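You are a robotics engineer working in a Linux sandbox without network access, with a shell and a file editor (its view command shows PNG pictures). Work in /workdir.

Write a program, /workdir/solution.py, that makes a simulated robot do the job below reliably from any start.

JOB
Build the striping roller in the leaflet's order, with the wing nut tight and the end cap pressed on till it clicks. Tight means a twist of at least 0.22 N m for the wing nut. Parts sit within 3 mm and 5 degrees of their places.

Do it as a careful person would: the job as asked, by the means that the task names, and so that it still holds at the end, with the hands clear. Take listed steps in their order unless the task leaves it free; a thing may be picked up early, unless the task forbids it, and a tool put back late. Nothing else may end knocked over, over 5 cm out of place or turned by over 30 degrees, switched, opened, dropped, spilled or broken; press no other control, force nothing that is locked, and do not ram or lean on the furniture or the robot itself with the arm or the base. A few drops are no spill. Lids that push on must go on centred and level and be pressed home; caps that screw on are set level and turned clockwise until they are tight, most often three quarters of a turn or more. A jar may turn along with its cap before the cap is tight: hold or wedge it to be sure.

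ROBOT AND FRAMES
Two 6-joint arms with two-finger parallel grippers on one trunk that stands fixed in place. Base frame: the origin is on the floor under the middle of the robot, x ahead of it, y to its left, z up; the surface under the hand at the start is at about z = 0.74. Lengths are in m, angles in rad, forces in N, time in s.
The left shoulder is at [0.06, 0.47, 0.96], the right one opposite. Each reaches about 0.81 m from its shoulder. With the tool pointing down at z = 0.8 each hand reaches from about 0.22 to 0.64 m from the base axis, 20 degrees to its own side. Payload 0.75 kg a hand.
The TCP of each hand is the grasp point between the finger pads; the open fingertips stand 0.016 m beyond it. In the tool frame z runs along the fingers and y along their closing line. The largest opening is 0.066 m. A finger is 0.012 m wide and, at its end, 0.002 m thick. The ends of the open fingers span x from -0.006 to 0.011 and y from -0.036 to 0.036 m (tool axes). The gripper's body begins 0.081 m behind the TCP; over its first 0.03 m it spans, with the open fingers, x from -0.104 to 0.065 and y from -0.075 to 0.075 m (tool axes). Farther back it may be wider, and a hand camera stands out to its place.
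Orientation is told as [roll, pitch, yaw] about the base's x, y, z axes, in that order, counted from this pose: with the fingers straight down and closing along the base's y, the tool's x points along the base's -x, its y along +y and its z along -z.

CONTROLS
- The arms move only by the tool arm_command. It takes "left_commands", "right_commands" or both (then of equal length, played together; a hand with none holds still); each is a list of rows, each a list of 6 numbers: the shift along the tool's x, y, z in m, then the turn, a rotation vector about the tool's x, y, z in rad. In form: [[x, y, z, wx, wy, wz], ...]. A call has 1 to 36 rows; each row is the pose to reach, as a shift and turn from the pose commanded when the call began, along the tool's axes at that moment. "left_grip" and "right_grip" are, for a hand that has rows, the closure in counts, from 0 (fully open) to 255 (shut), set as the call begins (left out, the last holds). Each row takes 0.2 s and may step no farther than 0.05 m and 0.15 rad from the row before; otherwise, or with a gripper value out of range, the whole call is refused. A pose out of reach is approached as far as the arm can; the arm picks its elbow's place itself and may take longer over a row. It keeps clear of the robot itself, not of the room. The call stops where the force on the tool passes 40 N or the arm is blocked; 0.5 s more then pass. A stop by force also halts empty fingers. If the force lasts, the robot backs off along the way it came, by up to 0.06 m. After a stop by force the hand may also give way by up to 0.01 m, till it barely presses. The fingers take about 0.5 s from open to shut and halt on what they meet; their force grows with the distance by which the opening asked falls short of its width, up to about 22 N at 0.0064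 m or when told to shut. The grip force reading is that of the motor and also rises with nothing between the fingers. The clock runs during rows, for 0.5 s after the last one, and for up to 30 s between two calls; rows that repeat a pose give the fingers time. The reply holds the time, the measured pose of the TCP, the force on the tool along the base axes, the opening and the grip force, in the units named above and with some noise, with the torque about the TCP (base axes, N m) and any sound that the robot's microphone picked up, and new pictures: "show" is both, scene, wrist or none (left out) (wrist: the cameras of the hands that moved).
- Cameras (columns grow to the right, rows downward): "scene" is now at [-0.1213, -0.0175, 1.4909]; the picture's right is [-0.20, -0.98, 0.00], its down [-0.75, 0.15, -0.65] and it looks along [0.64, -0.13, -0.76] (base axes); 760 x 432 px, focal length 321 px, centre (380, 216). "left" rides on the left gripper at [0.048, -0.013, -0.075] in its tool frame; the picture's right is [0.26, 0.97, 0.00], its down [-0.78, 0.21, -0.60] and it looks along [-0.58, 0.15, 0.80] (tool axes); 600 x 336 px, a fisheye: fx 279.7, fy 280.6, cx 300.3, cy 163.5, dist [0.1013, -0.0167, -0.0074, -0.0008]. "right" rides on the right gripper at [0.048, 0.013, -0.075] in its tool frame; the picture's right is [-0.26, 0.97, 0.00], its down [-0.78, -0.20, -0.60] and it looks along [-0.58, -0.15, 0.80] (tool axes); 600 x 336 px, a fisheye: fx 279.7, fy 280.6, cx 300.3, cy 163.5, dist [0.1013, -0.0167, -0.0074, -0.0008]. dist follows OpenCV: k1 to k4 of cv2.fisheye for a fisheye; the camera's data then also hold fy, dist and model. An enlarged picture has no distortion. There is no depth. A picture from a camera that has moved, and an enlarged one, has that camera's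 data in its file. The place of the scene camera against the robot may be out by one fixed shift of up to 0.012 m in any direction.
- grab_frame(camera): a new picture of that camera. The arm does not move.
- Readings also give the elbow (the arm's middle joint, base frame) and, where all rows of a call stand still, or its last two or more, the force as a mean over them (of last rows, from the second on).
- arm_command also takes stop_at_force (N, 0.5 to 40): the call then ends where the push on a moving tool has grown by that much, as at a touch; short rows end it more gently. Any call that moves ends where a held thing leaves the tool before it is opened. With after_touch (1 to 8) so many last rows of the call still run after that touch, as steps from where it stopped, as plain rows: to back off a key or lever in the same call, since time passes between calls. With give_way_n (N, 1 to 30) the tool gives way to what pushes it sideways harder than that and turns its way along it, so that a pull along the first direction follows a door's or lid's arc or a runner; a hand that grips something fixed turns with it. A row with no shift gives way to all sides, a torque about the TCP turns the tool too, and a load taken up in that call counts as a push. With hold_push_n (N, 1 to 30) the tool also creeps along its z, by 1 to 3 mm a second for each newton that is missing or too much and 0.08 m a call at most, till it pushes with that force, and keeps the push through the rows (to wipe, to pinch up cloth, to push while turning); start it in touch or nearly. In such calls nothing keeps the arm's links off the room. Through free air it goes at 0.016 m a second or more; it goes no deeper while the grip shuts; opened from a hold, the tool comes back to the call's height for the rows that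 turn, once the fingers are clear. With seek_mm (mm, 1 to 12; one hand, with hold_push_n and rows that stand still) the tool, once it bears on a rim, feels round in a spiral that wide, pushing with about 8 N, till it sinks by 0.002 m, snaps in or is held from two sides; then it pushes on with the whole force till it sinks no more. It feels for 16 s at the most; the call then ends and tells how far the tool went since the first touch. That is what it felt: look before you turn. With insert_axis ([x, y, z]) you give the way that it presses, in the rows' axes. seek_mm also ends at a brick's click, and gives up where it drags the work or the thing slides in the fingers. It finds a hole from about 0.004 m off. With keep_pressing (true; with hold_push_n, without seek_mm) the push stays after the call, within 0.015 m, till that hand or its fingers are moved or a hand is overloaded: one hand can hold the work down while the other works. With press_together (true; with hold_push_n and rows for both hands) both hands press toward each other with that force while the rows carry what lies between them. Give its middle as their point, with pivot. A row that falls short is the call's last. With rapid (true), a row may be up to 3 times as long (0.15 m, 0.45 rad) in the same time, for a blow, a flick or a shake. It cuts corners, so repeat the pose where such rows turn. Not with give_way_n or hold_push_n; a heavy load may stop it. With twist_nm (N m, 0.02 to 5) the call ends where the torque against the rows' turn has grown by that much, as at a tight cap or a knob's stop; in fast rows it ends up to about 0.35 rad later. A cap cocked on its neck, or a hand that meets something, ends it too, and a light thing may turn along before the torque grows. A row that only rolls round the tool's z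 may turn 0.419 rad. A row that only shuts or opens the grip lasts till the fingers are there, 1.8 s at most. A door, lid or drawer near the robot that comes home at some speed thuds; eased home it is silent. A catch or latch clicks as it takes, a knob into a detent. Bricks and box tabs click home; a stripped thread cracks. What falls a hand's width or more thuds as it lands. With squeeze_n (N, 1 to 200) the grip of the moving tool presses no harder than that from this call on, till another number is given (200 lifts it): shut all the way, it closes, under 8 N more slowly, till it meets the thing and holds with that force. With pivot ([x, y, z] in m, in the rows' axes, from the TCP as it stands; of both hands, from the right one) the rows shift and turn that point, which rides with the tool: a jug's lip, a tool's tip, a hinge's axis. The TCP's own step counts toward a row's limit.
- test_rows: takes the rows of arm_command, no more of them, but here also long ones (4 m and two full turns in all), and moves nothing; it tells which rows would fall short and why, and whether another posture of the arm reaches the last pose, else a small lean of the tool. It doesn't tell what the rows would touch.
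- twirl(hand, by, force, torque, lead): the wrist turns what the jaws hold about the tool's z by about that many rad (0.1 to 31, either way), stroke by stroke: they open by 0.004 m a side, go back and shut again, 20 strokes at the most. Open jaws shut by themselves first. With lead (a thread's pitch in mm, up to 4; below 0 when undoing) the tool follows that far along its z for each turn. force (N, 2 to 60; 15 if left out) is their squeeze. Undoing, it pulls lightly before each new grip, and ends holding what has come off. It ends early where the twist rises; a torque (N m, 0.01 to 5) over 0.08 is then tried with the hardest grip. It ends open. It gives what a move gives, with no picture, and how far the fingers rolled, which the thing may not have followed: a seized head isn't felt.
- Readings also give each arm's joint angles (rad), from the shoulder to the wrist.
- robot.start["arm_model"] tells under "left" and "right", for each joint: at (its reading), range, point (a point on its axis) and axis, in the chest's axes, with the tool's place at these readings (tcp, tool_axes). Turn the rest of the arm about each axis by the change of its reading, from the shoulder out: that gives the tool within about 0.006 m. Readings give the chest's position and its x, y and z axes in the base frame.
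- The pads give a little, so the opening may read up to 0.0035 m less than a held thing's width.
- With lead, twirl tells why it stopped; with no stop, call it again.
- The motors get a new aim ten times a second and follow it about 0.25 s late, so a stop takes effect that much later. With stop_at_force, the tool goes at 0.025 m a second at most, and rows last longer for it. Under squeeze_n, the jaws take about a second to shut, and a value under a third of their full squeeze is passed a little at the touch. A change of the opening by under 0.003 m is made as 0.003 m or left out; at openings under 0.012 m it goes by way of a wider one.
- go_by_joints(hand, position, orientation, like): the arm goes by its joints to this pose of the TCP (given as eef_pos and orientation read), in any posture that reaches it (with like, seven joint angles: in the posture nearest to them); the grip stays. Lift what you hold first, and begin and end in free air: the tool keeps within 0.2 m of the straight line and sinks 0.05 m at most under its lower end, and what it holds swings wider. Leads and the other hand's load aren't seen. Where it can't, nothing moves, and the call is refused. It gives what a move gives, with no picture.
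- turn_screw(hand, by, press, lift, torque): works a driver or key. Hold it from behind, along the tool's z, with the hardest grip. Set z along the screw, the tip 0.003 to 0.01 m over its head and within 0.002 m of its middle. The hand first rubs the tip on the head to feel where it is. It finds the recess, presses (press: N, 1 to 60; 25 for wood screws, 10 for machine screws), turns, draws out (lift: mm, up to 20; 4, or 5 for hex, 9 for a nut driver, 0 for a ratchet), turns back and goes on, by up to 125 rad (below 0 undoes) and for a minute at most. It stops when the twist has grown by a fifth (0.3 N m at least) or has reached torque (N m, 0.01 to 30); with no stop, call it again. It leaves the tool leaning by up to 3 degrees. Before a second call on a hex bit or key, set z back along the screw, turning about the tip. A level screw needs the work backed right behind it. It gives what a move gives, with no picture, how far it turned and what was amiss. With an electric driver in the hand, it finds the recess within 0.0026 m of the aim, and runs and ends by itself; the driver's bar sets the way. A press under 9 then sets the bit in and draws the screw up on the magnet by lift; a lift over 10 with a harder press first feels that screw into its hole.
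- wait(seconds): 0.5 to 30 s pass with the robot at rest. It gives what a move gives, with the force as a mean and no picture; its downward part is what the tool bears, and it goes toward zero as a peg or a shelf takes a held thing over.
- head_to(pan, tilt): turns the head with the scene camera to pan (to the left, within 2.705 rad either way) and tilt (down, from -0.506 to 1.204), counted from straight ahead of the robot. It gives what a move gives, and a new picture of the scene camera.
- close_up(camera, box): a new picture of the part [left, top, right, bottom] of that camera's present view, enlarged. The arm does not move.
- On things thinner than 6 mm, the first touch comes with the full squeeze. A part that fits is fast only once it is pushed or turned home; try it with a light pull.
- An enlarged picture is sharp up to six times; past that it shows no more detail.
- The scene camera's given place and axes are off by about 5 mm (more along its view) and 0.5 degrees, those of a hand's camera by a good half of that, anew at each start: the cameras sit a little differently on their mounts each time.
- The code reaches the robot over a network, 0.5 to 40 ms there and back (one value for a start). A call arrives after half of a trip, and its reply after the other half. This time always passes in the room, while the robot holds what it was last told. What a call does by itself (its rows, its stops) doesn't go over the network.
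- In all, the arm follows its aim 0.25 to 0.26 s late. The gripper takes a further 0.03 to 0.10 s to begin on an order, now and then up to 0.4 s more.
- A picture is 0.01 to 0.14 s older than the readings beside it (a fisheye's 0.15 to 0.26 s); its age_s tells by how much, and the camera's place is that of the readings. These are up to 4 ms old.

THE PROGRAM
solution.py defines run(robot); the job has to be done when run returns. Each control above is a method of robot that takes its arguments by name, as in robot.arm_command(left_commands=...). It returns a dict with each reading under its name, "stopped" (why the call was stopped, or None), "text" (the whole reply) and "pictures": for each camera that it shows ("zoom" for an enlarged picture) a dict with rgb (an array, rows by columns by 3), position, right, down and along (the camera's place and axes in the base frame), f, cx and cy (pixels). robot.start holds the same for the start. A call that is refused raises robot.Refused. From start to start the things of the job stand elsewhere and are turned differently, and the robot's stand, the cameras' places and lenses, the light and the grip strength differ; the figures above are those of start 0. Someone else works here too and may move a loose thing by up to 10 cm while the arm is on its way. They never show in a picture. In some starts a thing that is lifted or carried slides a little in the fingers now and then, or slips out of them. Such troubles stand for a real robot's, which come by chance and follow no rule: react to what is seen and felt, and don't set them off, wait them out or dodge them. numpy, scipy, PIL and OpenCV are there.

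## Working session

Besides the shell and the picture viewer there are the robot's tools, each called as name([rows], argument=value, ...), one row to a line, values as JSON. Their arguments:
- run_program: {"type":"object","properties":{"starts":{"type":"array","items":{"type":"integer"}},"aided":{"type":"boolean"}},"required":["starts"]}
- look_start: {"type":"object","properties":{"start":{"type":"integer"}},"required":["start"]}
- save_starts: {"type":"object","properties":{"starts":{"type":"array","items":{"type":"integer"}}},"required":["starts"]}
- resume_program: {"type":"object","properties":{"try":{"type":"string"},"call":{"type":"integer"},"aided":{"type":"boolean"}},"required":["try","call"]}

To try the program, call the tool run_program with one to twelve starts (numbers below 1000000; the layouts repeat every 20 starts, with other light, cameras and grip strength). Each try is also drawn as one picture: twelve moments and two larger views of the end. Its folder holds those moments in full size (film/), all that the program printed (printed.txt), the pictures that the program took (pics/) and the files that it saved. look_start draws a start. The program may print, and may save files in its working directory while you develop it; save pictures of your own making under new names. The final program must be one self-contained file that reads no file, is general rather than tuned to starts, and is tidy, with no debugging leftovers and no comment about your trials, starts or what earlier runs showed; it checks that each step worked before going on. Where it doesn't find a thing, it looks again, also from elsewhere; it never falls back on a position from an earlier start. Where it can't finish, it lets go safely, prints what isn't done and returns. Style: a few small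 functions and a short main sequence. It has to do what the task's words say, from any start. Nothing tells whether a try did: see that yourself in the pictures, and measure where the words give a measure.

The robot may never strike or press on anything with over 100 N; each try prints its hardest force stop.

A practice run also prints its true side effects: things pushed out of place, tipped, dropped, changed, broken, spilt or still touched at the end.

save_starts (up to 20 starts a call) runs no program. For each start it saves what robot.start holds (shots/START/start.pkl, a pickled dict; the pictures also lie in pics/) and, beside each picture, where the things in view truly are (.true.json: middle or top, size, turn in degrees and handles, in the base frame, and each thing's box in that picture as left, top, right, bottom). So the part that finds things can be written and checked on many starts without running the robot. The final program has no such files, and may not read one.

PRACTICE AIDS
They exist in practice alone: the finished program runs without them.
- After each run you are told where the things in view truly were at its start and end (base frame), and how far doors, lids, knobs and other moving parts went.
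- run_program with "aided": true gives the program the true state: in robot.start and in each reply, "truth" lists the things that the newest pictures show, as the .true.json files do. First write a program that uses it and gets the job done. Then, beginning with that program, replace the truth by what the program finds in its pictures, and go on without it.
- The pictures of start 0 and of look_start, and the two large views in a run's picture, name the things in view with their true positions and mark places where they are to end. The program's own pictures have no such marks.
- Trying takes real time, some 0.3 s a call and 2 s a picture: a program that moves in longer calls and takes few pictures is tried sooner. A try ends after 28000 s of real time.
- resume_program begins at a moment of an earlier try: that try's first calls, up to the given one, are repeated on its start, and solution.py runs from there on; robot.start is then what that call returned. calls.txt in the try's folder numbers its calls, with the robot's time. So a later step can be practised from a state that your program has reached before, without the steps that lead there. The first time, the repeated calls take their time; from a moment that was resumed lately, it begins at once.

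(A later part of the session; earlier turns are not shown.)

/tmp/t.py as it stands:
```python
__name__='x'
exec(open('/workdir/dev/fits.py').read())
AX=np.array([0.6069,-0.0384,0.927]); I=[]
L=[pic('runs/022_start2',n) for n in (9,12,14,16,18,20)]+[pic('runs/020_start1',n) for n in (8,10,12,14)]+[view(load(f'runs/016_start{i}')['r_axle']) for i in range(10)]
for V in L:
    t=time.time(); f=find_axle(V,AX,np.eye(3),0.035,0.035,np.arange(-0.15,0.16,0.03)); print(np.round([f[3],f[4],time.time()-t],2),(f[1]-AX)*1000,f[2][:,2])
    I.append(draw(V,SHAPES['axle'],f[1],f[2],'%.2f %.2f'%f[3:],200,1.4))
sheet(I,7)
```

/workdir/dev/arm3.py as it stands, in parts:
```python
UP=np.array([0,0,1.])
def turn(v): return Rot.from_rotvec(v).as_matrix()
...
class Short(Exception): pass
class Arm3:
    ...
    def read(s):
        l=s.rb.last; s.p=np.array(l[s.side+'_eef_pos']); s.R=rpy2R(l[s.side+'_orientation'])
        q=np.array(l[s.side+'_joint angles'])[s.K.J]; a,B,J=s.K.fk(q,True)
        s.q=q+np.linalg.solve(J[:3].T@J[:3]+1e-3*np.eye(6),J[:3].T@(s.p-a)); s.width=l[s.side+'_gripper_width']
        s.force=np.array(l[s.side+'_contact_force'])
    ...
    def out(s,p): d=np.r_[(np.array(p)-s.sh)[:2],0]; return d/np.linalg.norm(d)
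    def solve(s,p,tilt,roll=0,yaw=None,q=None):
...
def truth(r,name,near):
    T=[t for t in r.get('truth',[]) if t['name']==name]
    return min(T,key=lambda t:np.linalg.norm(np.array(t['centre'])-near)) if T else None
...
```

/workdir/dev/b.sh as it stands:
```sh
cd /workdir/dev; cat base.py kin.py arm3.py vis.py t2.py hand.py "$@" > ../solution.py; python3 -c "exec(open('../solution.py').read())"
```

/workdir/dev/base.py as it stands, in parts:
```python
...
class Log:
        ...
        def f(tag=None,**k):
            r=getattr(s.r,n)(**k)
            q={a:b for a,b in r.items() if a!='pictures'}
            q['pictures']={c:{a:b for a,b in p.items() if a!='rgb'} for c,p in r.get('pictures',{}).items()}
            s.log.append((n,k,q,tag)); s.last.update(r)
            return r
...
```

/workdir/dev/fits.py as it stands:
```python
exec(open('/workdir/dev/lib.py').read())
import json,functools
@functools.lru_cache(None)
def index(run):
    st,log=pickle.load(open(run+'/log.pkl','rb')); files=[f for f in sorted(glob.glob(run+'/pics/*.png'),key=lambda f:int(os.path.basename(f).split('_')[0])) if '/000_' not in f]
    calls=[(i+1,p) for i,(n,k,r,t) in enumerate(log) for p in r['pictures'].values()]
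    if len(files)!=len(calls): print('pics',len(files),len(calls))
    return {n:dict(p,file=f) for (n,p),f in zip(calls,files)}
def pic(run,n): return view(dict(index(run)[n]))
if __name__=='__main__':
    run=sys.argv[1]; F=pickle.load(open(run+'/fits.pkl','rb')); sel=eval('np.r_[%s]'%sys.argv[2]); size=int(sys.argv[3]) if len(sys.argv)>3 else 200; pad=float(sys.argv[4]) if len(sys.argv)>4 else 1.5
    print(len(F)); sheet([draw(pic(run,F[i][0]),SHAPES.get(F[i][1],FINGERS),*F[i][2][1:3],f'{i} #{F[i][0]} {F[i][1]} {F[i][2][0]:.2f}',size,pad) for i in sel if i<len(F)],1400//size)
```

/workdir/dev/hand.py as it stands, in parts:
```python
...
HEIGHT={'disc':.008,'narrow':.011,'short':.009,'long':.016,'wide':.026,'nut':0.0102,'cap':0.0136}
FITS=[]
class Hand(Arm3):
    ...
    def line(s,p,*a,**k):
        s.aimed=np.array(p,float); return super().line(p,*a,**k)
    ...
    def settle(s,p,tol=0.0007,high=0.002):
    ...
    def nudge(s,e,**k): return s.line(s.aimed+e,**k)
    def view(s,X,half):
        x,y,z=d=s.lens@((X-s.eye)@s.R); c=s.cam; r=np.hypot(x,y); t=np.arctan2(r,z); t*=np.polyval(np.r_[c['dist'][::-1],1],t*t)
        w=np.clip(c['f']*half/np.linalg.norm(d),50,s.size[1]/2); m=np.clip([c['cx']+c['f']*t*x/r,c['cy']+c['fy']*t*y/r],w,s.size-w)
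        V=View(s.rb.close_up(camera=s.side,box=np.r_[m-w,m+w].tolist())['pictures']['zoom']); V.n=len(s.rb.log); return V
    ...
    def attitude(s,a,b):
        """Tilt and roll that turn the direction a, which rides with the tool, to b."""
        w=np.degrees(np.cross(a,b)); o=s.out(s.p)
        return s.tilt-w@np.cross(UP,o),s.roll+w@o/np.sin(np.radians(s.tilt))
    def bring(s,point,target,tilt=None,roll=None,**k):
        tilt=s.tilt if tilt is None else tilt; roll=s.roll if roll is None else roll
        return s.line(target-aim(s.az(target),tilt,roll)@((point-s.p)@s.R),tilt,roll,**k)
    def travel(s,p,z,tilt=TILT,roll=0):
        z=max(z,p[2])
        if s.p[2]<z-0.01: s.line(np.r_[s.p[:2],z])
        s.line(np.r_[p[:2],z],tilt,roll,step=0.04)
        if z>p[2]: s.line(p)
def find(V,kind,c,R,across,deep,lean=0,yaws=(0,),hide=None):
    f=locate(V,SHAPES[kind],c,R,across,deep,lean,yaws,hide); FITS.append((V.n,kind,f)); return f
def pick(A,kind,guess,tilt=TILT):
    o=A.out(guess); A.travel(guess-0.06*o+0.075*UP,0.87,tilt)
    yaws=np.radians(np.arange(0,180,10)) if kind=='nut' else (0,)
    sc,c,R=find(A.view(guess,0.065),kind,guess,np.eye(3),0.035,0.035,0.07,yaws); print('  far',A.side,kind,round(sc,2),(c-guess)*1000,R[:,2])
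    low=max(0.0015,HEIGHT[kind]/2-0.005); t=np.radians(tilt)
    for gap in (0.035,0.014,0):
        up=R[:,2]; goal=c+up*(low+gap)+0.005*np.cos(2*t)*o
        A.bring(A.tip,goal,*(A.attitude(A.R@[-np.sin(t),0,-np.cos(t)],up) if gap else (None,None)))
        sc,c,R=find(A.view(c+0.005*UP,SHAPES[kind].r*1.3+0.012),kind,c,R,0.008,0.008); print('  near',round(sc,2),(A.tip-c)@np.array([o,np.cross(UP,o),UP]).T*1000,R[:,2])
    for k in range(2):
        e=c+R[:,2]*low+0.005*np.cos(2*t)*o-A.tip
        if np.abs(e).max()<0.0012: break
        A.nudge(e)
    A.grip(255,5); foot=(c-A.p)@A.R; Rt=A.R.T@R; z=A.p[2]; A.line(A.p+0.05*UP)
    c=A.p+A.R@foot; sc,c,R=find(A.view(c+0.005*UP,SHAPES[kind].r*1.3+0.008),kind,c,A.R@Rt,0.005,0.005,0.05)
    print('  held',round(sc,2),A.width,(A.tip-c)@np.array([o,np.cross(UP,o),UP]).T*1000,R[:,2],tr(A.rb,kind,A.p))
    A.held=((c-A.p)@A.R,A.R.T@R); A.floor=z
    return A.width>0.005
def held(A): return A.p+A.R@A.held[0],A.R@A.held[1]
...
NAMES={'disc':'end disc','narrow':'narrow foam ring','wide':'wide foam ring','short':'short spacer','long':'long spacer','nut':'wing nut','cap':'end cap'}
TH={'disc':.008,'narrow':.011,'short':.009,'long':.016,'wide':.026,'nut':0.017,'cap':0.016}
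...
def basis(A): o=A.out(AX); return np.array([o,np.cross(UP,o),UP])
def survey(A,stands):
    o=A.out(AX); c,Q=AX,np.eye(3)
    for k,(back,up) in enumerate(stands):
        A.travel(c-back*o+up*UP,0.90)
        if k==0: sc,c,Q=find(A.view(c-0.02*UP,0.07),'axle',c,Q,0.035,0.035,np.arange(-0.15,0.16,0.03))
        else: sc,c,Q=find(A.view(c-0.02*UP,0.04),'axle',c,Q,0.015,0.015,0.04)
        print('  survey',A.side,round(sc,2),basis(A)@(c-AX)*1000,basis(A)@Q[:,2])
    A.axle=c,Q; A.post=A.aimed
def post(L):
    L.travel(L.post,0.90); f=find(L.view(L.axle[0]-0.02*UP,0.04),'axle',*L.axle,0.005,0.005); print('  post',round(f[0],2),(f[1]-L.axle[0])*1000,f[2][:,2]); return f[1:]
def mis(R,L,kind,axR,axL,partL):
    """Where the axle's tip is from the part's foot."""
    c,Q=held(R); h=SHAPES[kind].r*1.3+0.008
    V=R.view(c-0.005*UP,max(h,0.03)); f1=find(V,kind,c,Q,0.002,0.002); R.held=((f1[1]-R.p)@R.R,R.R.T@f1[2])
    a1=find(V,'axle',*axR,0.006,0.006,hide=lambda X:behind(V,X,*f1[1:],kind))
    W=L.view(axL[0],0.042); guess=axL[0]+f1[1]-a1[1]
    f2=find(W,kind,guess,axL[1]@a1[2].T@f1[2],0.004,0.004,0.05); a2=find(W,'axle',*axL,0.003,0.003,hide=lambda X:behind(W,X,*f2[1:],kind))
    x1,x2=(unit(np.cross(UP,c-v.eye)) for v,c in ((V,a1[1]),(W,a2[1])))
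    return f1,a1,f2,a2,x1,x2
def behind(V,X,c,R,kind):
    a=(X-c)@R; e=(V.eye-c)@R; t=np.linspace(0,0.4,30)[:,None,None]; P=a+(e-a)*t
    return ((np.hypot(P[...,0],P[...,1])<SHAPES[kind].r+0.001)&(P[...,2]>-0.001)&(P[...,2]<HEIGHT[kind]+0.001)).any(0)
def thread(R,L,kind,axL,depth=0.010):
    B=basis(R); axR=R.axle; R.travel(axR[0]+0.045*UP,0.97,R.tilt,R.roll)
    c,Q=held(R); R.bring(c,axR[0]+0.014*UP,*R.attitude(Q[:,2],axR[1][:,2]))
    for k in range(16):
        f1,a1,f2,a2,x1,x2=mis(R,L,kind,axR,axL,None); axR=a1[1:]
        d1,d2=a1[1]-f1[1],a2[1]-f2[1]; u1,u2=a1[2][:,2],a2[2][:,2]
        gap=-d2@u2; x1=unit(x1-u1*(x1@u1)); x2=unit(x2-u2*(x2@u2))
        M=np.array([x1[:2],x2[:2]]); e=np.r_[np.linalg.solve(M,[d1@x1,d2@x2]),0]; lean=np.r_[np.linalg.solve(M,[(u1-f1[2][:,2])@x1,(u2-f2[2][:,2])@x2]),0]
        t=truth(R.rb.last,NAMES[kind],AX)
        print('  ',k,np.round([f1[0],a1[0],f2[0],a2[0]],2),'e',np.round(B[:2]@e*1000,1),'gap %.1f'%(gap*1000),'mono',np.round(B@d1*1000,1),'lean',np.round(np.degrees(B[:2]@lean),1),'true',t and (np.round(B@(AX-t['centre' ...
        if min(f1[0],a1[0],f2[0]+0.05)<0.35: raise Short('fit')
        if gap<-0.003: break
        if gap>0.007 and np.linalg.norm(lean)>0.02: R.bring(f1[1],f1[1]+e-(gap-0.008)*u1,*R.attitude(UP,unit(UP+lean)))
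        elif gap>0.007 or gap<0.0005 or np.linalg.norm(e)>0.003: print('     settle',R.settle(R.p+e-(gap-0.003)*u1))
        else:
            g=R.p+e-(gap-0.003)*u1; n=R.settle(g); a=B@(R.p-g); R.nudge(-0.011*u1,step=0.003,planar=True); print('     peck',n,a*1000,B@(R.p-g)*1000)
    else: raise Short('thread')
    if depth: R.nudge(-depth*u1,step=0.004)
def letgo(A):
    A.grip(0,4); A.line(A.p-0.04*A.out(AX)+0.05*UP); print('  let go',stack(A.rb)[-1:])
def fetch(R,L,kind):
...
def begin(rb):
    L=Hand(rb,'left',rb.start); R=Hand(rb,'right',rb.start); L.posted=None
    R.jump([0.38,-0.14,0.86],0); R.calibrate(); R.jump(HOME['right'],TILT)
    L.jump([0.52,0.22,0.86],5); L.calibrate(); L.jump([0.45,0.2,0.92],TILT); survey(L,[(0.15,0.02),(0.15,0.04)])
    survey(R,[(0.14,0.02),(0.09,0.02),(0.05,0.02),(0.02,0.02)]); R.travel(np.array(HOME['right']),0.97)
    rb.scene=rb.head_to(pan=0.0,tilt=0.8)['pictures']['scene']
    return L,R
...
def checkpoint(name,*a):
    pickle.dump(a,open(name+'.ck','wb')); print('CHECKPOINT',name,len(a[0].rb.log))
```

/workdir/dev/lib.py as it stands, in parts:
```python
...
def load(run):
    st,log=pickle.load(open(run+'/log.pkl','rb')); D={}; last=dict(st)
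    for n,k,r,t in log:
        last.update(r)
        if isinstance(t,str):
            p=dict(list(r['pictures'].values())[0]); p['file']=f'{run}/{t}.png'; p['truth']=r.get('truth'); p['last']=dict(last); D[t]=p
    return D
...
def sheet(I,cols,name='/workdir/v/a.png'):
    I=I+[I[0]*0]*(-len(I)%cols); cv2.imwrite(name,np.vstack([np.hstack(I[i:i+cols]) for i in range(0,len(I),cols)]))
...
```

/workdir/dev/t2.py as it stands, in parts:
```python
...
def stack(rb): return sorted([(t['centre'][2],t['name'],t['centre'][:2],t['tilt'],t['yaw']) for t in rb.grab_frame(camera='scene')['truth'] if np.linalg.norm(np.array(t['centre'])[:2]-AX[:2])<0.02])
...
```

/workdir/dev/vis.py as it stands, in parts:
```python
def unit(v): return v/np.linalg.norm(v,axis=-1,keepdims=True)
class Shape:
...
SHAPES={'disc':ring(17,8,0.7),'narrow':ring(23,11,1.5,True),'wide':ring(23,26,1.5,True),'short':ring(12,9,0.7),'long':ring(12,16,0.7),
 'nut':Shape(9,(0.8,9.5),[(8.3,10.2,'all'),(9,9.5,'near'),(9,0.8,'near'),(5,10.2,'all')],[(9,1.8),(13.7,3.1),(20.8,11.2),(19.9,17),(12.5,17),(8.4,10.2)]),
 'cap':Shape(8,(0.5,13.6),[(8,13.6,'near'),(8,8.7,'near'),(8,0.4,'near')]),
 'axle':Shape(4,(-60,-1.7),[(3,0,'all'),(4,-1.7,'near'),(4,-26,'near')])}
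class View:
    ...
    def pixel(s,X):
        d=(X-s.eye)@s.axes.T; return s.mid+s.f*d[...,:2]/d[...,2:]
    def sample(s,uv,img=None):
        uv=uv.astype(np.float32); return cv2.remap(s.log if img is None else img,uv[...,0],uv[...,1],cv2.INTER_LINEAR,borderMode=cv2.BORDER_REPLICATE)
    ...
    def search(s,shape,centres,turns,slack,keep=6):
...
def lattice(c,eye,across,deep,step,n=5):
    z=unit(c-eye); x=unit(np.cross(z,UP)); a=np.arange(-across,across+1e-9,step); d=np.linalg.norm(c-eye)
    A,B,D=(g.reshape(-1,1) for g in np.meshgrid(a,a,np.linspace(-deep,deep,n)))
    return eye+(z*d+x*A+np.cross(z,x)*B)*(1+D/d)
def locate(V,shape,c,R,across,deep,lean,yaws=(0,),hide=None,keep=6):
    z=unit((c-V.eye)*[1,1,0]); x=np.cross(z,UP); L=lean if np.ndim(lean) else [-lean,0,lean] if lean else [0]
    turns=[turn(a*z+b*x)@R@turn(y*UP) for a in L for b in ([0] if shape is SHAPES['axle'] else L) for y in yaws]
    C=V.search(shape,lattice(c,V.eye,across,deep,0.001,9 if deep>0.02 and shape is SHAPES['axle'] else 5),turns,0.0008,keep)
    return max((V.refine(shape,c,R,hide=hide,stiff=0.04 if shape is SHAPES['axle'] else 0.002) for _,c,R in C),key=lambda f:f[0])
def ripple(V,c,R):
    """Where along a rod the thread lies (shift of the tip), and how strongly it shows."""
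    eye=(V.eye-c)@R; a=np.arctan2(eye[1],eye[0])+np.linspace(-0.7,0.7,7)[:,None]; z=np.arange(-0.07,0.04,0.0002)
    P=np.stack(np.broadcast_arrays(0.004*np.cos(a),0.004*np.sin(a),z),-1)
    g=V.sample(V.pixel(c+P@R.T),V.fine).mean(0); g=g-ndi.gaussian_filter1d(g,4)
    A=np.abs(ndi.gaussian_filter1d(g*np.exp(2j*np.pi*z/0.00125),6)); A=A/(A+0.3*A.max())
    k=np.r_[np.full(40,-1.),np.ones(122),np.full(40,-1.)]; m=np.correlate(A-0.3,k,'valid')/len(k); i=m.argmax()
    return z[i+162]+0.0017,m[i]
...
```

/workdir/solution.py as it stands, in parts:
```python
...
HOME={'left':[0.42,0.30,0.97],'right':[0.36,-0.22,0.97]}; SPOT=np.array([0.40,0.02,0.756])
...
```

View /workdir/v/a.png

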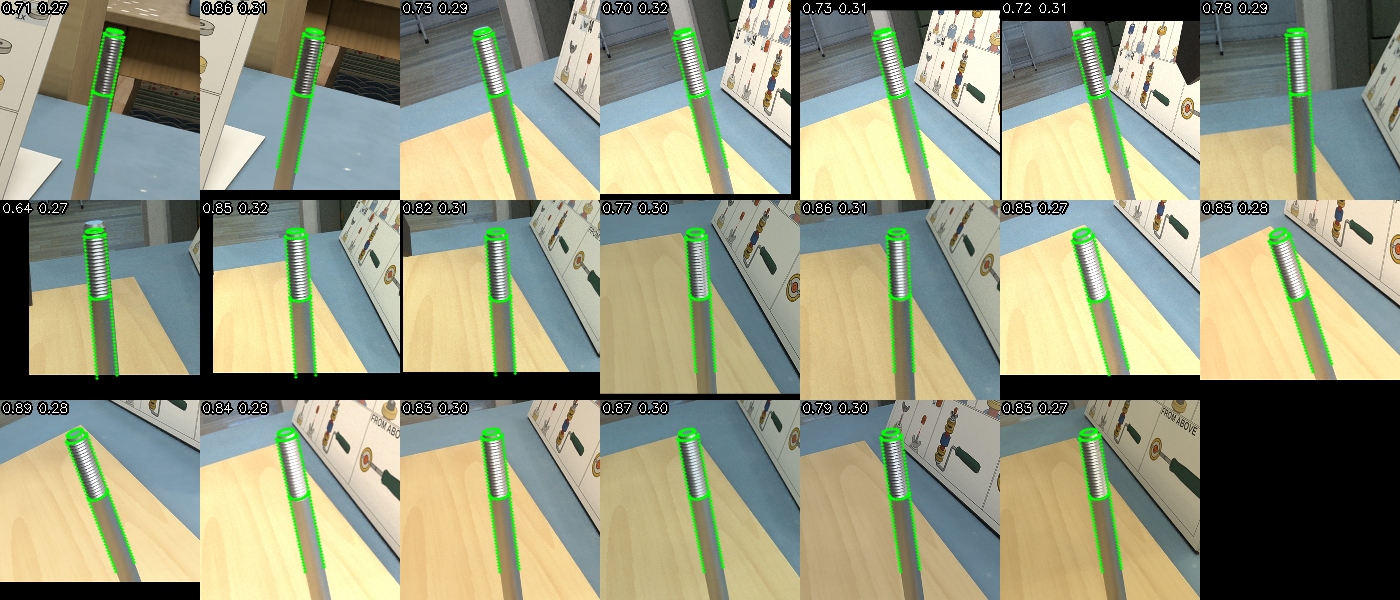

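```bash
cd /workdir; python3 - <<'E'
s=open('dev/vis.py').read()
s=s[:s.index('def ripple')]+'''PITCH=0.00125
def on_thread(V,c,R):
    """Moves a rod's tip to the distance and height at which the thread's ripple shows."""
    eye=(V.eye-c)@R; a=np.arctan2(eye[1],eye[0])+np.linspace(-0.7,0.7,7)[:,None]; z=np.arange(-0.07,0.04,0.0002)
    P=np.stack(np.broadcast_arrays(0.004*np.cos(a),0.004*np.sin(a),z),-1)
    g=V.sample(V.pixel(c+P@R.T),V.fine).mean(0); g=g-ndi.gaussian_filter1d(g,4)
    scales=np.arange(0.8,1.25,0.005); waves=g*np.exp(2j*np.pi*z*scales[:,None]/PITCH); j=np.abs(waves.sum(1)).argmax()
    A=np.abs(ndi.gaussian_filter1d(waves[j],6)); A=A/(A+0.3*A.max()+1e-9); n=int(122/scales[j])
    k=np.r_[np.full(40,-1.),np.ones(n),np.full(40,-1.)]; m=np.correlate(A-0.3,k,'valid')/len(k); i=m.argmax()
    return V.eye+(c+(z[i+40+n]+0.0017)*R[:,2]-V.eye)*scales[j],m[i]
def find_axle(V,c,R,across,deep,leans):
    ax=SHAPES['axle']; z=unit((c-V.eye)*[1,1,0]); out=[]
    for _,c,Q in V.search(ax,lattice(c,V.eye,across,deep,0.001,9),[turn(a*z)@R for a in leans],0.0008):
        out.append((*on_thread(V,c,Q),Q))
    c,m,Q=max(out,key=lambda f:f[1]); sc,c,Q=locate(V,ax,c,Q,0.002,0.001,0.02)
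    return sc,c,Q,sc,m
'''
open('dev/vis.py','w').write(s)
E
python3 /tmp/t.py | cut -c1-60
```

```text
[0.73 0.28 0.73] [-1.3943  0.6602 -3.9881] [0.0036 0.0008 1.
[0.85 0.33 0.62] [-1.4419  1.2561 -3.3401] [ 0.0039 -0.0016 
[0.8  0.32 0.71] [-10.6661   8.5753 -11.1011] [-0.0233  0.03
[0.59 0.33 0.62] [-12.4418   4.7964  -7.5398] [-0.0245  0.04
[0.74 0.34 0.69] [-11.1977   4.447   -6.498 ] [-0.0261  0.04
[0.72 0.34 0.59] [-10.1668   4.3132  -5.8983] [-0.0237  0.05
[0.78 0.31 0.68] [ 14.5517 -18.4571   3.6966] [ 0.0713 -0.09
[0.75 0.32 0.61] [  7.5149 -12.8431   7.5405] [ 0.0812 -0.08
[0.84 0.34 0.65] [  3.8293 -10.8344   5.4891] [ 0.073  -0.09
[0.83 0.33 0.67] [ 3.7654 -8.5777  4.9215] [ 0.0717 -0.0983 
[0.76 0.32 0.57] [  1.5083 -12.0934  -3.5958] [ 0.0643 -0.08
[0.8  0.32 0.54] [  2.569  -11.1377   4.0974] [ 0.0689 -0.10
[0.84 0.28 0.61] [-10.9315   1.0525  -7.1374] [-0.0233  0.04
[0.81 0.3  0.63] [ -3.5163   3.9811 -11.3448] [-0.0583  0.09
[0.88 0.3  0.61] [-7.4951  7.5031 -9.2078] [-0.0745  0.1194 
[0.85 0.3  0.64] [-1.855  -2.5142  1.9287] [-0.0049  0.0122 
[0.81 0.32 0.74] [ 2.1956 -0.6946  1.4337] [ 0.0372 -0.0488 
[0.89 0.3  0.61] [-0.6134  2.969  -1.179 ] [ 0.0011 -0.0035 
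[0.79 0.3  0.67] [ 4.7862 -7.8857 -2.9211] [ 0.0278 -0.0301 
[0.84 0.3  0.66] [-1.539  -7.143   2.7493] [ 0.0148 -0.0219 
```

```bash
cd /workdir; cat > /tmp/t2.py <<'E'
__name__='x'
exec(open('/workdir/dev/fits.py').read())
AX=np.array([0.6069,-0.0384,0.927]); I=[]
F=pickle.load(open('runs/022_start1/fits.pkl','rb'))
L=[pic('runs/022_start2',16),pic('runs/022_start2',20),pic('runs/020_start1',14),pic('runs/022_start1',672),pic('runs/022_start1',673)]
for V in L:
    f=find_axle(V,AX,np.eye(3),0.035,0.035,np.arange(-0.15,0.16,0.03)); c,R=f[1:3]
    x=unit(np.cross(R[:,2],c-V.eye)); y=np.cross(unit(c-V.eye),x); y*=np.sign(y[2])
    u,v=np.meshgrid(np.arange(-140,140)*0.00006,np.arange(80,-620,-1)*0.00006)
    im=V.sample(V.pixel(c+u[...,None]*x+v[...,None]*y),V.rgb)[:,:,::-1]; I.append(np.uint8(255*(im/255)**0.7))
sheet(I,5)
E
python3 /tmp/t2.py
```

```text
(no output)
```

View /workdir/v/a.png

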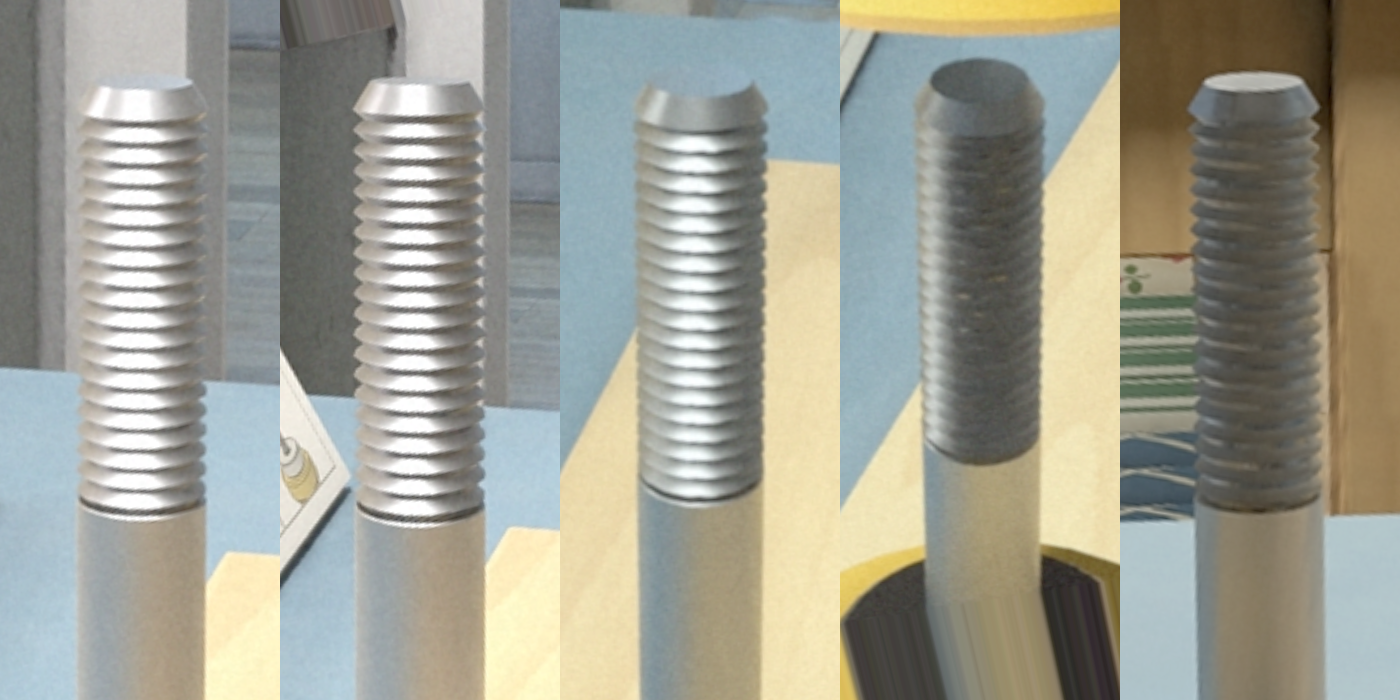

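```bash
cd /workdir; python3 - <<'E'
s=open('dev/hand.py').read()
a=s.index('def survey('); b=s.index('def behind(')
s=s[:a]+'''def survey(A,stands):
    o=A.out(AX); c,Q=AX,np.eye(3)
    for k,(back,up) in enumerate(stands):
        A.travel(c-back*o+up*UP,0.90); V=A.view(c-0.02*UP,0.04 if k else 0.07)
        sc,c,Q,_,m=find_axle(V,c,Q,0.02,0.02,[-0.03,0,0.03]) if k else find_axle(V,c,Q,0.035,0.035,np.arange(-0.15,0.16,0.03))
        FITS.append((V.n,'axle',(sc,c,Q))); print('  survey',A.side,round(sc,2),round(m,2),basis(A)@(c-AX)*1000,basis(A)@Q[:,2])
    A.axle=c,Q; A.post=A.aimed
def rod(V,c,Q,bare,hide=None):
    sh=Shape(4,(-min(60,bare*1000),-2),[]); sc,b,P=locate(V,sh,c,Q,0.005,0.001,0,hide=hide,stiff=0.04 if bare>0.04 else 0.1)
    x=unit(np.cross(P[:,2],c-V.eye)); c=c+x*(((b-c)@x)); FITS.append((V.n,'axle',(sc,c,P))); return sc,c,P,x
def post(L):
    if np.linalg.norm(L.aimed-L.post)>0.001: L.travel(L.post,0.90)
    V=L.view(L.axle[0]-0.02*UP,0.04); sc,c,Q,_,m=find_axle(V,*L.axle,0.008,0.004,[0]); FITS.append((V.n,'axle',(sc,c,Q)))
    print('  post',round(sc,2),round(m,2),(c-L.axle[0])*1000,Q[:,2]); L.axle=c,Q
def mis(R,L,kind,bare):
    c,Q=held(R); V=R.view(c-0.005*UP,max(SHAPES[kind].r*1.3+0.008,0.03)); s1,c1,Q1=find(V,kind,c,Q,0.002,0.002); R.held=((c1-R.p)@R.R,R.R.T@Q1)
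    s2,a1,P1,x1=rod(V,*R.axle,bare,lambda X:behind(V,X,c1,Q1,kind))
    W=L.view(L.axle[0]+0.003*UP,0.042); T=turn(np.cross(P1[:,2],L.axle[1][:,2]))
    s3,c2,Q2=find(W,kind,L.axle[0]+T@(c1-a1),T@Q1,0.005,0.003,0.04); s4,a2,P2,x2=rod(W,*L.axle,bare,lambda X:behind(W,X,c2,Q2,kind))
    up=P1[:,2]; M=np.array([x1,T.T@x2,up]); y2=unit(np.cross(x2,a2-W.eye)); N=np.array([x1,T.T@x2,T.T@y2])
    d=np.linalg.solve(N,[(a1-c1)@x1,(a2-c2)@x2,(a2-c2)@y2]); lean=np.linalg.solve(M,[(up-Q1[:,2])@x1,(P2-Q2)[:,2]@x2,0])
    R.axle=c1+d,P1; gap=-d@up
    return (s1,s2,s3,s4),d+gap*up,gap,lean
'''+s[b:]
a=s.index('def thread('); b=s.index('def letgo(')
s=s[:a]+'''def thread(R,L,kind,bare,depth=0.010,over=0.008):
    B=basis(R); R.travel(R.axle[0]+0.045*UP,0.97,R.tilt,R.roll); post(L)
    c,Q=held(R); R.bring(c,R.axle[0]+0.014*UP,*R.attitude(Q[:,2],R.axle[1][:,2]))
    for k in range(16):
        sc,e,gap,lean=mis(R,L,kind,bare); up=R.axle[1][:,2]; t=truth(R.rb.last,NAMES[kind],AX)
        print('  ',k,np.round(sc,2),'e',np.round(B[:2]@e*1000,1),'gap %.1f'%(gap*1000),'lean',np.round(np.degrees(B[:2]@lean),1),'T',t and np.round(B@(AX-t['centre']+TH[kind]/2*UP)*1000,1),t and t['tilt'])
        if min(sc)<0.25: raise Short('fit')
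        if gap<-0.003 or (gap<0.001 and not depth and k): break
        if gap>0.007 and np.linalg.norm(lean)>0.025: c=held(R)[0]; R.bring(c,c+e-(gap-0.009)*up,*R.attitude(up,unit(up+lean)))
        elif gap>0.008 or gap<0.0005 or np.linalg.norm(e)>0.003: print('     settle',R.settle(R.p+e-(gap-0.0045)*up))
        else:
            g=R.p+e-(gap-0.004)*up; n=R.settle(g); a=B@(R.p-g); R.nudge(-(0.004+over)*up,step=0.003,planar=True); print('     peck',n,np.round(a*1000,1),np.round(B@(R.p-g)*1000,1))
    else: raise Short('thread')
    if depth: R.nudge(-depth*up,step=0.004)
'''+s[b:]
s=s.replace("A.line(A.p-0.04*A.out(AX)+0.05*UP); print('  let go'","A.line(A.p-0.04*A.out(AX)+0.05*UP); print('  let go'")
s=s.replace("print('  near',round(sc,2),(A.tip-c)@np.array([o,np.cross(UP,o),UP]).T*1000,R[:,2])","sc<0.55 and print('  near',round(sc,2))")
s=s.replace("[(0.14,0.02),(0.09,0.02),(0.05,0.02),(0.02,0.02)]","[(0.14,0.02),(0.07,0.02),(0.02,0.02)]")
open('dev/hand.py','w').write(s)
s=open('dev/vis.py').read()
s=s.replace("hide=None,keep=6):\n    z=","hide=None,keep=6,stiff=0.002):\n    z=").replace("stiff=0.04 if shape is SHAPES['axle'] else 0.002","stiff=0.04 if shape is SHAPES['axle'] else stiff")
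open('dev/vis.py','w').write(s)
E
cat > dev/e12.py <<'E'
def main(rb):
    L,R=begin(rb); bare=0.163
    for kind in 'disc narrow short narrow long wide long narrow short narrow disc'.split():
        print(kind); fetch(R,L,kind); thread(R,L,kind,bare); letgo(R); bare-=HEIGHT[kind]
    R.travel(np.array(HOME['right']),0.97); checkpoint('stack',L,R)
E
sh dev/b.sh e12.py
```

```text
(no output)
```

run_program(starts=[1,2,3], aided=true)

```text
start 1: the program ran to its end; ended at 101 s after 97 calls; force stops 0; side effects: striper narrow2 is still touched; striper narrow2 does not stay where it was left; picture: runs/023_start1/film.png
truly, at the start (base frame, m): end disc middle [0.541, 0.181, 0.756], turned -135.0 degrees; narrow foam ring middle [0.658, 0.191, 0.757], turned -135.0 degrees; short spacer middle [0.59, 0.23, 0.756], turned -135.0 degrees; narrow foam ring middle [0.714, 0.248, 0.757], turned -135.0 degrees; long spacer middle [0.336, -0.025, 0.76], turned -135.0 degrees; wide foam ring middle [0.318, -0.148, 0.765], turned -135.0 degrees; long spacer middle [0.29, -0.071, 0.76], turned -135.0 degrees; narrow foam ring middle [0.375, -0.092, 0.757], turned -135.0 degrees; short spacer middle [0.636, 0.276, 0.756], turned -135.0 degrees; narrow foam ring middle [0.689, 0.329, 0.757], turned -135.0 degrees; end disc middle [0.385, 0.025, 0.756], turned -135.0 degrees; wing nut middle [0.488, 0.127, 0.76], turned -135.0 degrees; end cap middle [0.431, 0.071, 0.76], turned -135.0 degrees; roller frame middle [0.541, -0.102, 0.84], turned -135.0 degrees; roller parts board middle [0.544, 0.021, 0.789], turned -135.0 degrees
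truly, at the end (base frame, m): end disc middle [0.541, 0.181, 0.756], turned -135.0 degrees; narrow foam ring middle [0.658, 0.191, 0.757], turned -135.0 degrees; short spacer middle [0.59, 0.23, 0.756], turned -135.0 degrees; narrow foam ring middle [0.714, 0.248, 0.757], turned -135.0 degrees; long spacer middle [0.336, -0.025, 0.76], turned -135.0 degrees; wide foam ring middle [0.318, -0.148, 0.765], turned -135.0 degrees; long spacer middle [0.29, -0.071, 0.76], turned -135.0 degrees; narrow foam ring middle [0.603, -0.038, 0.922], turned -151.0 degrees; short spacer middle [0.636, 0.276, 0.756], turned -135.0 degrees; narrow foam ring middle [0.689, 0.329, 0.757], turned -135.0 degrees; end disc middle [0.604, -0.039, 0.768], turned -173.0 degrees; wing nut middle [0.488, 0.127, 0.76], turned -135.0 degrees; end cap middle [0.431, 0.071, 0.76], turned -135.0 degrees; roller frame middle [0.541, -0.102, 0.84], turned -135.0 degrees; roller parts board middle [0.544, 0.021, 0.789], turned -135.0 degrees; striping roller leaflet middle [1.005, 0.007, 0.873], turned -145.0 degrees
right fingers 0.84 [ 7.0378 -2.4634 14.7368]
left fingers 0.86 [ 3.7727  1.1571 18.2032]
  survey left 0.77 0.31 [ -1.0497  19.8858 -14.399 ] [-0.0006  0.0548  0.9985]
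  survey left 0.78 0.3 [ -1.7651  19.2175 -12.0153] [0.0023 0.0656 0.9978]
  survey right 0.75 0.31 [  7.0173 -24.5938   0.3232] [-0.0076 -0.12    0.9927]
  survey right 0.82 0.33 [ -0.6428 -14.0029   7.1577] [-0.0091 -0.1183  0.9929]
  survey right 0.81 0.34 [-3.5877 -8.5383  5.7944] [-0.0078 -0.1224  0.9925]
disc
  far right disc 0.72 [ 12.1417 -13.5173   3.7792] [ 0.0666 -0.0667  0.9955]
  held 0.72 0.032 [-0.2489  0.2152  1.6359] [ 0.0678 -0.069   0.9953] ([0.39, 0.021, 0.805], 0, -138.0)
  post 0.65 0.19 [ 5.7403 -5.849  -3.5508] [0.0455 0.0479 0.9978]
   0 [0.66 0.72 0.59 0.72] e [-0.9 -1.1] gap 16.0 lean [-0.1 -0.3] T [  0.6  -2.3 -15. ] 0
     settle 4
   1 [0.63 0.91 0.58 0.7 ] e [ 0. -3.] gap 2.8 lean [-0.6 -0. ] T [ 1.4 -2.9 -1. ] 1
     settle 2
   2 [0.63 0.93 0.57 0.64] e [0.6 0. ] gap 0.0 lean [-0.6 -0.2] T [2.5 0.1 1. ] 1
     settle 3
   3 [0.62 0.93 0.57 0.64] e [-0.8  2.1] gap 3.2 lean [-0.2 -0.1] T [ 0.9  1.3 -2. ] 0
     peck 7 [-0.7 -0.1 -3.1] [ -0.6   1.4 -14.6]
   4 [0.61 0.87 0.52 0.35] e [ 0.9 -0.6] gap -10.8 lean [-0.9  0.4] T [ 2.8 -2.7 12. ] 1
   >> 67 ['heard: thud']
  let go [(0.768, 'end disc', [0.604, -0.039], 0, -173.0)]
narrow
  far right narrow 0.76 [ 10.3133 -14.6809   4.9745] [ 0.055  -0.0664  0.9963]
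  near 0.3
  held 0.75 0.0439 [ 8.9259 -0.5685  0.2042] [ 0.0474 -0.0713  0.9963] ([0.378, -0.094, 0.807], 1, -135.0)
  post 0.73 0.18 [-6.8359  4.9911  3.7461] [0.049  0.044  0.9978]
   0 [0.69 0.81 0.52 0.63] e [-0.1  0.6] gap 11.3 lean [-1.  -0.2] T [  1.9  -0.7 -11.5] 1
     settle 2
   1 [0.71 0.84 0.51 0.5 ] e [ 0.1 -0.8] gap 4.6 lean [-0.9 -0.3] T [ 2.  -2.1 -4.5] 1
     peck 1 [-0.6  0.5 -2. ] [ -0.3   0.8 -14.3]
   2 [0.7  0.92 0.49 0.23] e [ 0.3 -0.9] gap -10.7 lean [-0.5  0.1] T [ 2.8 -2.7 10.5] 0
SHORT fit

start 2: the program ran to its end; ended at 237 s after 206 calls; force stops 0; side effects: striper narrow0 is still touched; picture: runs/023_start2/film.png
truly, at the start (base frame, m): end disc middle [0.541, 0.18, 0.756], turned -135.0 degrees; narrow foam ring middle [0.658, 0.191, 0.757], turned -135.0 degrees; short spacer middle [0.59, 0.23, 0.756], turned -135.0 degrees; narrow foam ring middle [0.714, 0.247, 0.757], turned -135.0 degrees; long spacer middle [0.336, -0.025, 0.76], turned -135.0 degrees; wide foam ring middle [0.318, -0.148, 0.765], turned -135.0 degrees; long spacer middle [0.29, -0.071, 0.76], turned -135.0 degrees; narrow foam ring middle [0.375, -0.092, 0.757], turned -135.0 degrees; short spacer middle [0.636, 0.276, 0.756], turned -135.0 degrees; narrow foam ring middle [0.689, 0.329, 0.757], turned -135.0 degrees; end disc middle [0.385, 0.025, 0.756], turned -135.0 degrees; wing nut middle [0.488, 0.127, 0.76], turned -135.0 degrees; end cap middle [0.431, 0.071, 0.76], turned -135.0 degrees; roller frame middle [0.541, -0.103, 0.84], turned -135.0 degrees; roller parts board middle [0.544, 0.021, 0.789], turned -135.0 degrees
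truly, at the end (base frame, m): end disc middle [0.541, 0.18, 0.756], turned -135.0 degrees; narrow foam ring middle [0.604, -0.039, 0.956], turned -175.0 degrees; short spacer middle [0.604, -0.039, 0.787], turned 180.0 degrees; narrow foam ring middle [0.714, 0.247, 0.757], turned -135.0 degrees; long spacer middle [0.336, -0.025, 0.76], turned -135.0 degrees; wide foam ring middle [0.318, -0.149, 0.765], turned -135.0 degrees; long spacer middle [0.29, -0.071, 0.76], turned -135.0 degrees; narrow foam ring middle [0.604, -0.039, 0.777], turned -137.0 degrees; short spacer middle [0.636, 0.276, 0.756], turned -135.0 degrees; narrow foam ring middle [0.689, 0.329, 0.757], turned -135.0 degrees; end disc middle [0.605, -0.039, 0.768], turned -158.0 degrees; wing nut middle [0.488, 0.127, 0.76], turned -135.0 degrees; end cap middle [0.431, 0.071, 0.76], turned -135.0 degrees; roller frame middle [0.541, -0.103, 0.84], turned -135.0 degrees; roller parts board middle [0.544, 0.021, 0.789], turned -135.0 degrees; striping roller leaflet middle [0.959, -0.01, 0.873], turned -138.0 degrees
0727  0.6262  5.5519] [0.0102 0.0048 0.9999]
   0 [0.77 0.83 0.61 0.58] e [ 0.8 -1.2] gap 8.2 lean [1.9 0.1] T [  2.8  -2.7 -14. ] 1
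   1 [0.74 0.84 0.6  0.6 ] e [0.5 0.5] gap 7.5 lean [-0.1 -0.1] T [  1.9  -0.7 -13. ] 1
     peck 6 [-0.3  0.2 -3.3] [ -0.1   0.9 -11.9]
   2 [0.76 0.94 0.53 0.6 ] e [-0.3 -0.6] gap -8.3 lean [-0.1 -0.6] T [ 1.2 -1.5  2. ] 1
   >> 56 ['heard: thud']
  let go [(0.768, 'end disc', [0.605, -0.039], 0, -158.0)]
narrow
  far right narrow 0.75 [-13.0976   0.1035  -6.5321] [0.0004 0.047  0.9989]
  near 0.47
  held 0.78 0.0449 [1.1956 0.2431 0.4558] [0.0029 0.0383 0.9993] ([0.376, -0.091, 0.81], 1, -135.0)
  post 0.55 0.2 [ 3.6134 -3.3187 -5.4326] [0.0068 0.0006 1.    ]
   0 [0.83 0.72 0.52 0.73] e [0.4 0.2] gap 16.8 lean [ 0.9 -0. ] T [  2.6  -1.3 -17.5] 1
     settle 2
   1 [0.83 0.81 0.56 0.69] e [0.3 0.4] gap 4.3 lean [ 1.3 -0.2] T [ 1.9 -0.7 -5.5] 1
     peck 0 [-0.3 -0.4  0.4] [ -0.   -0.5 -14.4]
   2 [0.84 0.84 0.5  0.6 ] e [0.6 0.8] gap -10.4 lean [ 1.1 -0.3] T [2.5 0.1 9.5] 1
  let go [(0.777, 'narrow foam ring', [0.604, -0.039], 0, -137.0)]
short
  far left short 0.7 [ 0.7013  1.5417 -1.3043] [ 0.0282 -0.0166  0.9995]
  held 0.77 0.0214 [-0.0697 -0.3937  0.6666] [ 0.0194 -0.0055  0.9998] ([0.592, 0.232, 0.807], 0, -137.0)
  put 7 -9.999999999998899e-05
  far right short 0.66 [-14.8866  -6.7569  -3.7869] [0.0139 0.073  0.9972]
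  held 0.82 0.0228 [0.2471 0.1545 0.6542] [-0.0125  0.0456  0.9989] ([0.399, 0.014, 0.808], 1, -166.0)
  post 0.59 0.12 [-2.3372  1.6169  7.5843] [ 0.0034 -0.0037  1.    ]
   0 [0.68 0.71 0.49 0.67] e [-0.4 -0.6] gap 8.0 lean [2.2 0.1] T [  2.6  -1.3 -15.5] 2
   1 [0.69 0.78 0.48 0.69] e [ 0.3 -0.2] gap 7.1 lean [-0.2 -0. ] T [  2.6  -1.3 -15.5] 0
     peck 5 [-0.2 -0.4 -2.1] [ -0.1   0.3 -11.9]
   2 [0.7  0.95 0.4  0.7 ] e [-0.1  0.3] gap -8.0 lean [-0.3 -0.2] T [ 1.9 -0.7 -0.5] 0
  let go [(0.787, 'short spacer', [0.604, -0.039], 0, 180.0)]
narrow
  far left narrow 0.81 [ 0.4138  1.6416 -1.573 ] [ 0.0249 -0.0124  0.9996]
  held 0.84 0.0442 [ 0.6052 -0.2485  1.5991] [ 0.024  -0.0115  0.9996] ([0.66, 0.196, 0.806], 0, -134.0)
  put 7 -0.0005999999999999339
  far right narrow 0.75 [-11.1497  -3.5427  -8.0934] [-0.0099  0.0538  0.9985]
  held 0.79 0.0446 [ 0.585  -0.0934  0.8268] [-0.0101  0.0441  0.999 ] ([0.399, 0.015, 0.809], 1, -160.0)
  post 0.56 0.17 [ 1.5422 -1.1944 -7.2986] [ 0.0059 -0.0009  1.    ]
   0 [0.85 0.61 0.24 0.64] e [ 1.1 -0.4] gap 8.3 lean [4.3 0.1] T [  2.6  -1.3 -23.5] 1
SHORT fit

start 3: the program ran to its end; ended at 197 s after 176 calls; force stops 0; side effects: striper short0 is still touched; picture: runs/023_start3/film.png
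truly, at the start (base frame, m): end disc middle [0.541, 0.181, 0.756], turned -135.0 degrees; narrow foam ring middle [0.658, 0.191, 0.757], turned -135.0 degrees; short spacer middle [0.59, 0.23, 0.756], turned -135.0 degrees; narrow foam ring middle [0.714, 0.248, 0.757], turned -135.0 degrees; long spacer middle [0.336, -0.025, 0.76], turned -135.0 degrees; wide foam ring middle [0.318, -0.148, 0.765], turned -135.0 degrees; long spacer middle [0.29, -0.071, 0.76], turned -135.0 degrees; narrow foam ring middle [0.375, -0.092, 0.757], turned -135.0 degrees; short spacer middle [0.636, 0.276, 0.756], turned -135.0 degrees; narrow foam ring middle [0.689, 0.329, 0.757], turned -135.0 degrees; end disc middle [0.385, 0.025, 0.756], turned -135.0 degrees; wing nut middle [0.488, 0.127, 0.76], turned -135.0 degrees; end cap middle [0.431, 0.071, 0.76], turned -135.0 degrees; roller frame middle [0.541, -0.102, 0.84], turned -135.0 degrees; roller parts board middle [0.544, 0.021, 0.789], turned -135.0 degrees
truly, at the end (base frame, m): end disc middle [0.541, 0.181, 0.756], turned -135.0 degrees; narrow foam ring middle [0.658, 0.191, 0.757], turned -135.0 degrees; short spacer middle [0.614, -0.035, 0.931], turned -175.0 degrees; narrow foam ring middle [0.714, 0.248, 0.757], turned -135.0 degrees; long spacer middle [0.336, -0.025, 0.76], turned -135.0 degrees; wide foam ring middle [0.318, -0.148, 0.765], turned -135.0 degrees; long spacer middle [0.29, -0.071, 0.76], turned -135.0 degrees; narrow foam ring middle [0.604, -0.038, 0.777], turned -133.0 degrees; short spacer middle [0.636, 0.276, 0.756], turned -135.0 degrees; narrow foam ring middle [0.689, 0.329, 0.757], turned -135.0 degrees; end disc middle [0.604, -0.039, 0.768], turned -169.0 degrees; wing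 nut middle [0.488, 0.127, 0.76], turned -135.0 degrees; end cap middle [0.431, 0.071, 0.76], turned -135.0 degrees; roller frame middle [0.541, -0.103, 0.84], turned -135.0 degrees; roller parts board middle [0.544, 0.021, 0.789], turned -135.0 degrees; striping roller leaflet middle [0.94, -0.003, 0.873], turned -135.0 degrees
.9109 -6.8405] [0.0001 0.0196 0.9998]
  survey left 0.77 0.31 [-6.1742  1.4916 -5.9994] [0.0045 0.0178 0.9998]
  survey right 0.72 0.33 [ -1.9382  17.0526 -14.4424] [0.0081 0.1008 0.9949]
  survey right 0.72 0.32 [  2.1981  12.0176 -10.2171] [0.0121 0.1122 0.9936]
  survey right 0.68 0.31 [  4.6681   5.2136 -10.5312] [0.0134 0.1137 0.9934]
disc
  far right disc 0.75 [ -4.7974   1.3447 -12.0807] [-0.0619  0.0807  0.9948]
  held 0.72 0.0322 [ 0.5528 -0.0583  1.4436] [-0.054   0.0752  0.9957] ([0.381, 0.027, 0.806], 1, -135.0)
  post 0.76 0.11 [ 3.2222 -2.628  -1.1517] [0.0172 0.0091 0.9998]
   0 [0.75 0.81 0.56 0.73] e [-2.1 -1.4] gap 11.6 lean [ 1.5 -0.1] T [  0.   -3.1 -12. ] 1
   1 [0.74 0.94 0.59 0.66] e [-0.2  1.3] gap 8.5 lean [ 0.1 -0. ] T [ 1.7  0.7 -9. ] 0
     settle 5
   2 [0.75 0.94 0.55 0.68] e [-0.5  0.5] gap 1.0 lean [-0.2 -0.1] T [ 1.9 -0.7 -0. ] 1
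     peck 5 [ 0.2 -0.3 -0.8] [ -0.4   0.5 -10.9]
   3 [0.74 0.96 0.52 0.54] e [-0.2 -0.5] gap -6.9 lean [ 0.  -0.2] T [ 2.6 -1.3  9. ] 1
  let go [(0.768, 'end disc', [0.604, -0.039], 0, -170.0)]
narrow
  far right narrow 0.75 [ -8.2276   5.3653 -10.9801] [-0.0403  0.0799  0.996 ]
  near 0.41
  held 0.79 0.0448 [0.1977 0.2411 0.599 ] [-0.043   0.0756  0.9962] ([0.373, -0.089, 0.809], 0, -135.0)
  post 0.78 0.23 [-0.009  -0.8046 -0.2049] [0.0179 0.0079 0.9998]
   0 [0.83 0.93 0.56 0.77] e [0.3 0.6] gap 13.6 lean [1.2 0.1] T [  3.3  -0.5 -13.5] 1
     settle 5
   1 [0.83 0.96 0.51 0.59] e [0.3 1.2] gap 0.6 lean [ 1.1 -0.1] T [ 2.6 -1.3 -0.5] 1
     peck 7 [-0.  -0.1 -0.4] [ -0.4   0.  -10.9]
   2 [0.82 0.96 0.51 0.38] e [ 0.7 -0.4] gap -7.4 lean [0.9 0. ] T [ 2.8 -2.7  6.5] 1
  let go [(0.777, 'narrow foam ring', [0.604, -0.038], 0, -133.0)]
short
  far left short 0.69 [-5.3883 -4.3382 -2.9905] [0.0442 0.0069 0.999 ]
  held 0.79 0.0215 [-0.1476  0.0582  0.5062] [0.0415 0.0039 0.9991] ([0.59, 0.227, 0.808], 0, -136.0)
  put 7 0.0
  far right short 0.67 [ -6.2037   0.8575 -10.3468] [-0.0485  0.0932  0.9945]
  held 0.8 0.0229 [-0.2472  0.0658  0.3737] [-0.0648  0.0775  0.9949] ([0.405, 0.018, 0.807], 0, -163.0)
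  post 0.37 0.12 [-5.2487  5.6358 27.1519] [0.0239 0.0145 0.9996]
   0 [0.72 0.8  0.41 0.51] e [ 8.2 -2.8] gap 8.4 lean [ 0.7 -0.1] T [  3.   -4.1 -14.5] 1
     settle 6
   1 [0.72 0.81 0.25 0.29] e [ 1.8 -2.2] gap 6.4 lean [ 0.2 -0.1] T [-5.2 -1.5 -7.5] 1
     peck 8 [-0.1 -0.2 -4. ] [ 1.3 -0.1 -6.5]
   2 [0.75 0.85 0.24 0.35] e [1.8 1.6] gap -2.4 lean [-2.8 -1.1] T [-7.7  1.7  0.5] 9
SHORT fit
```

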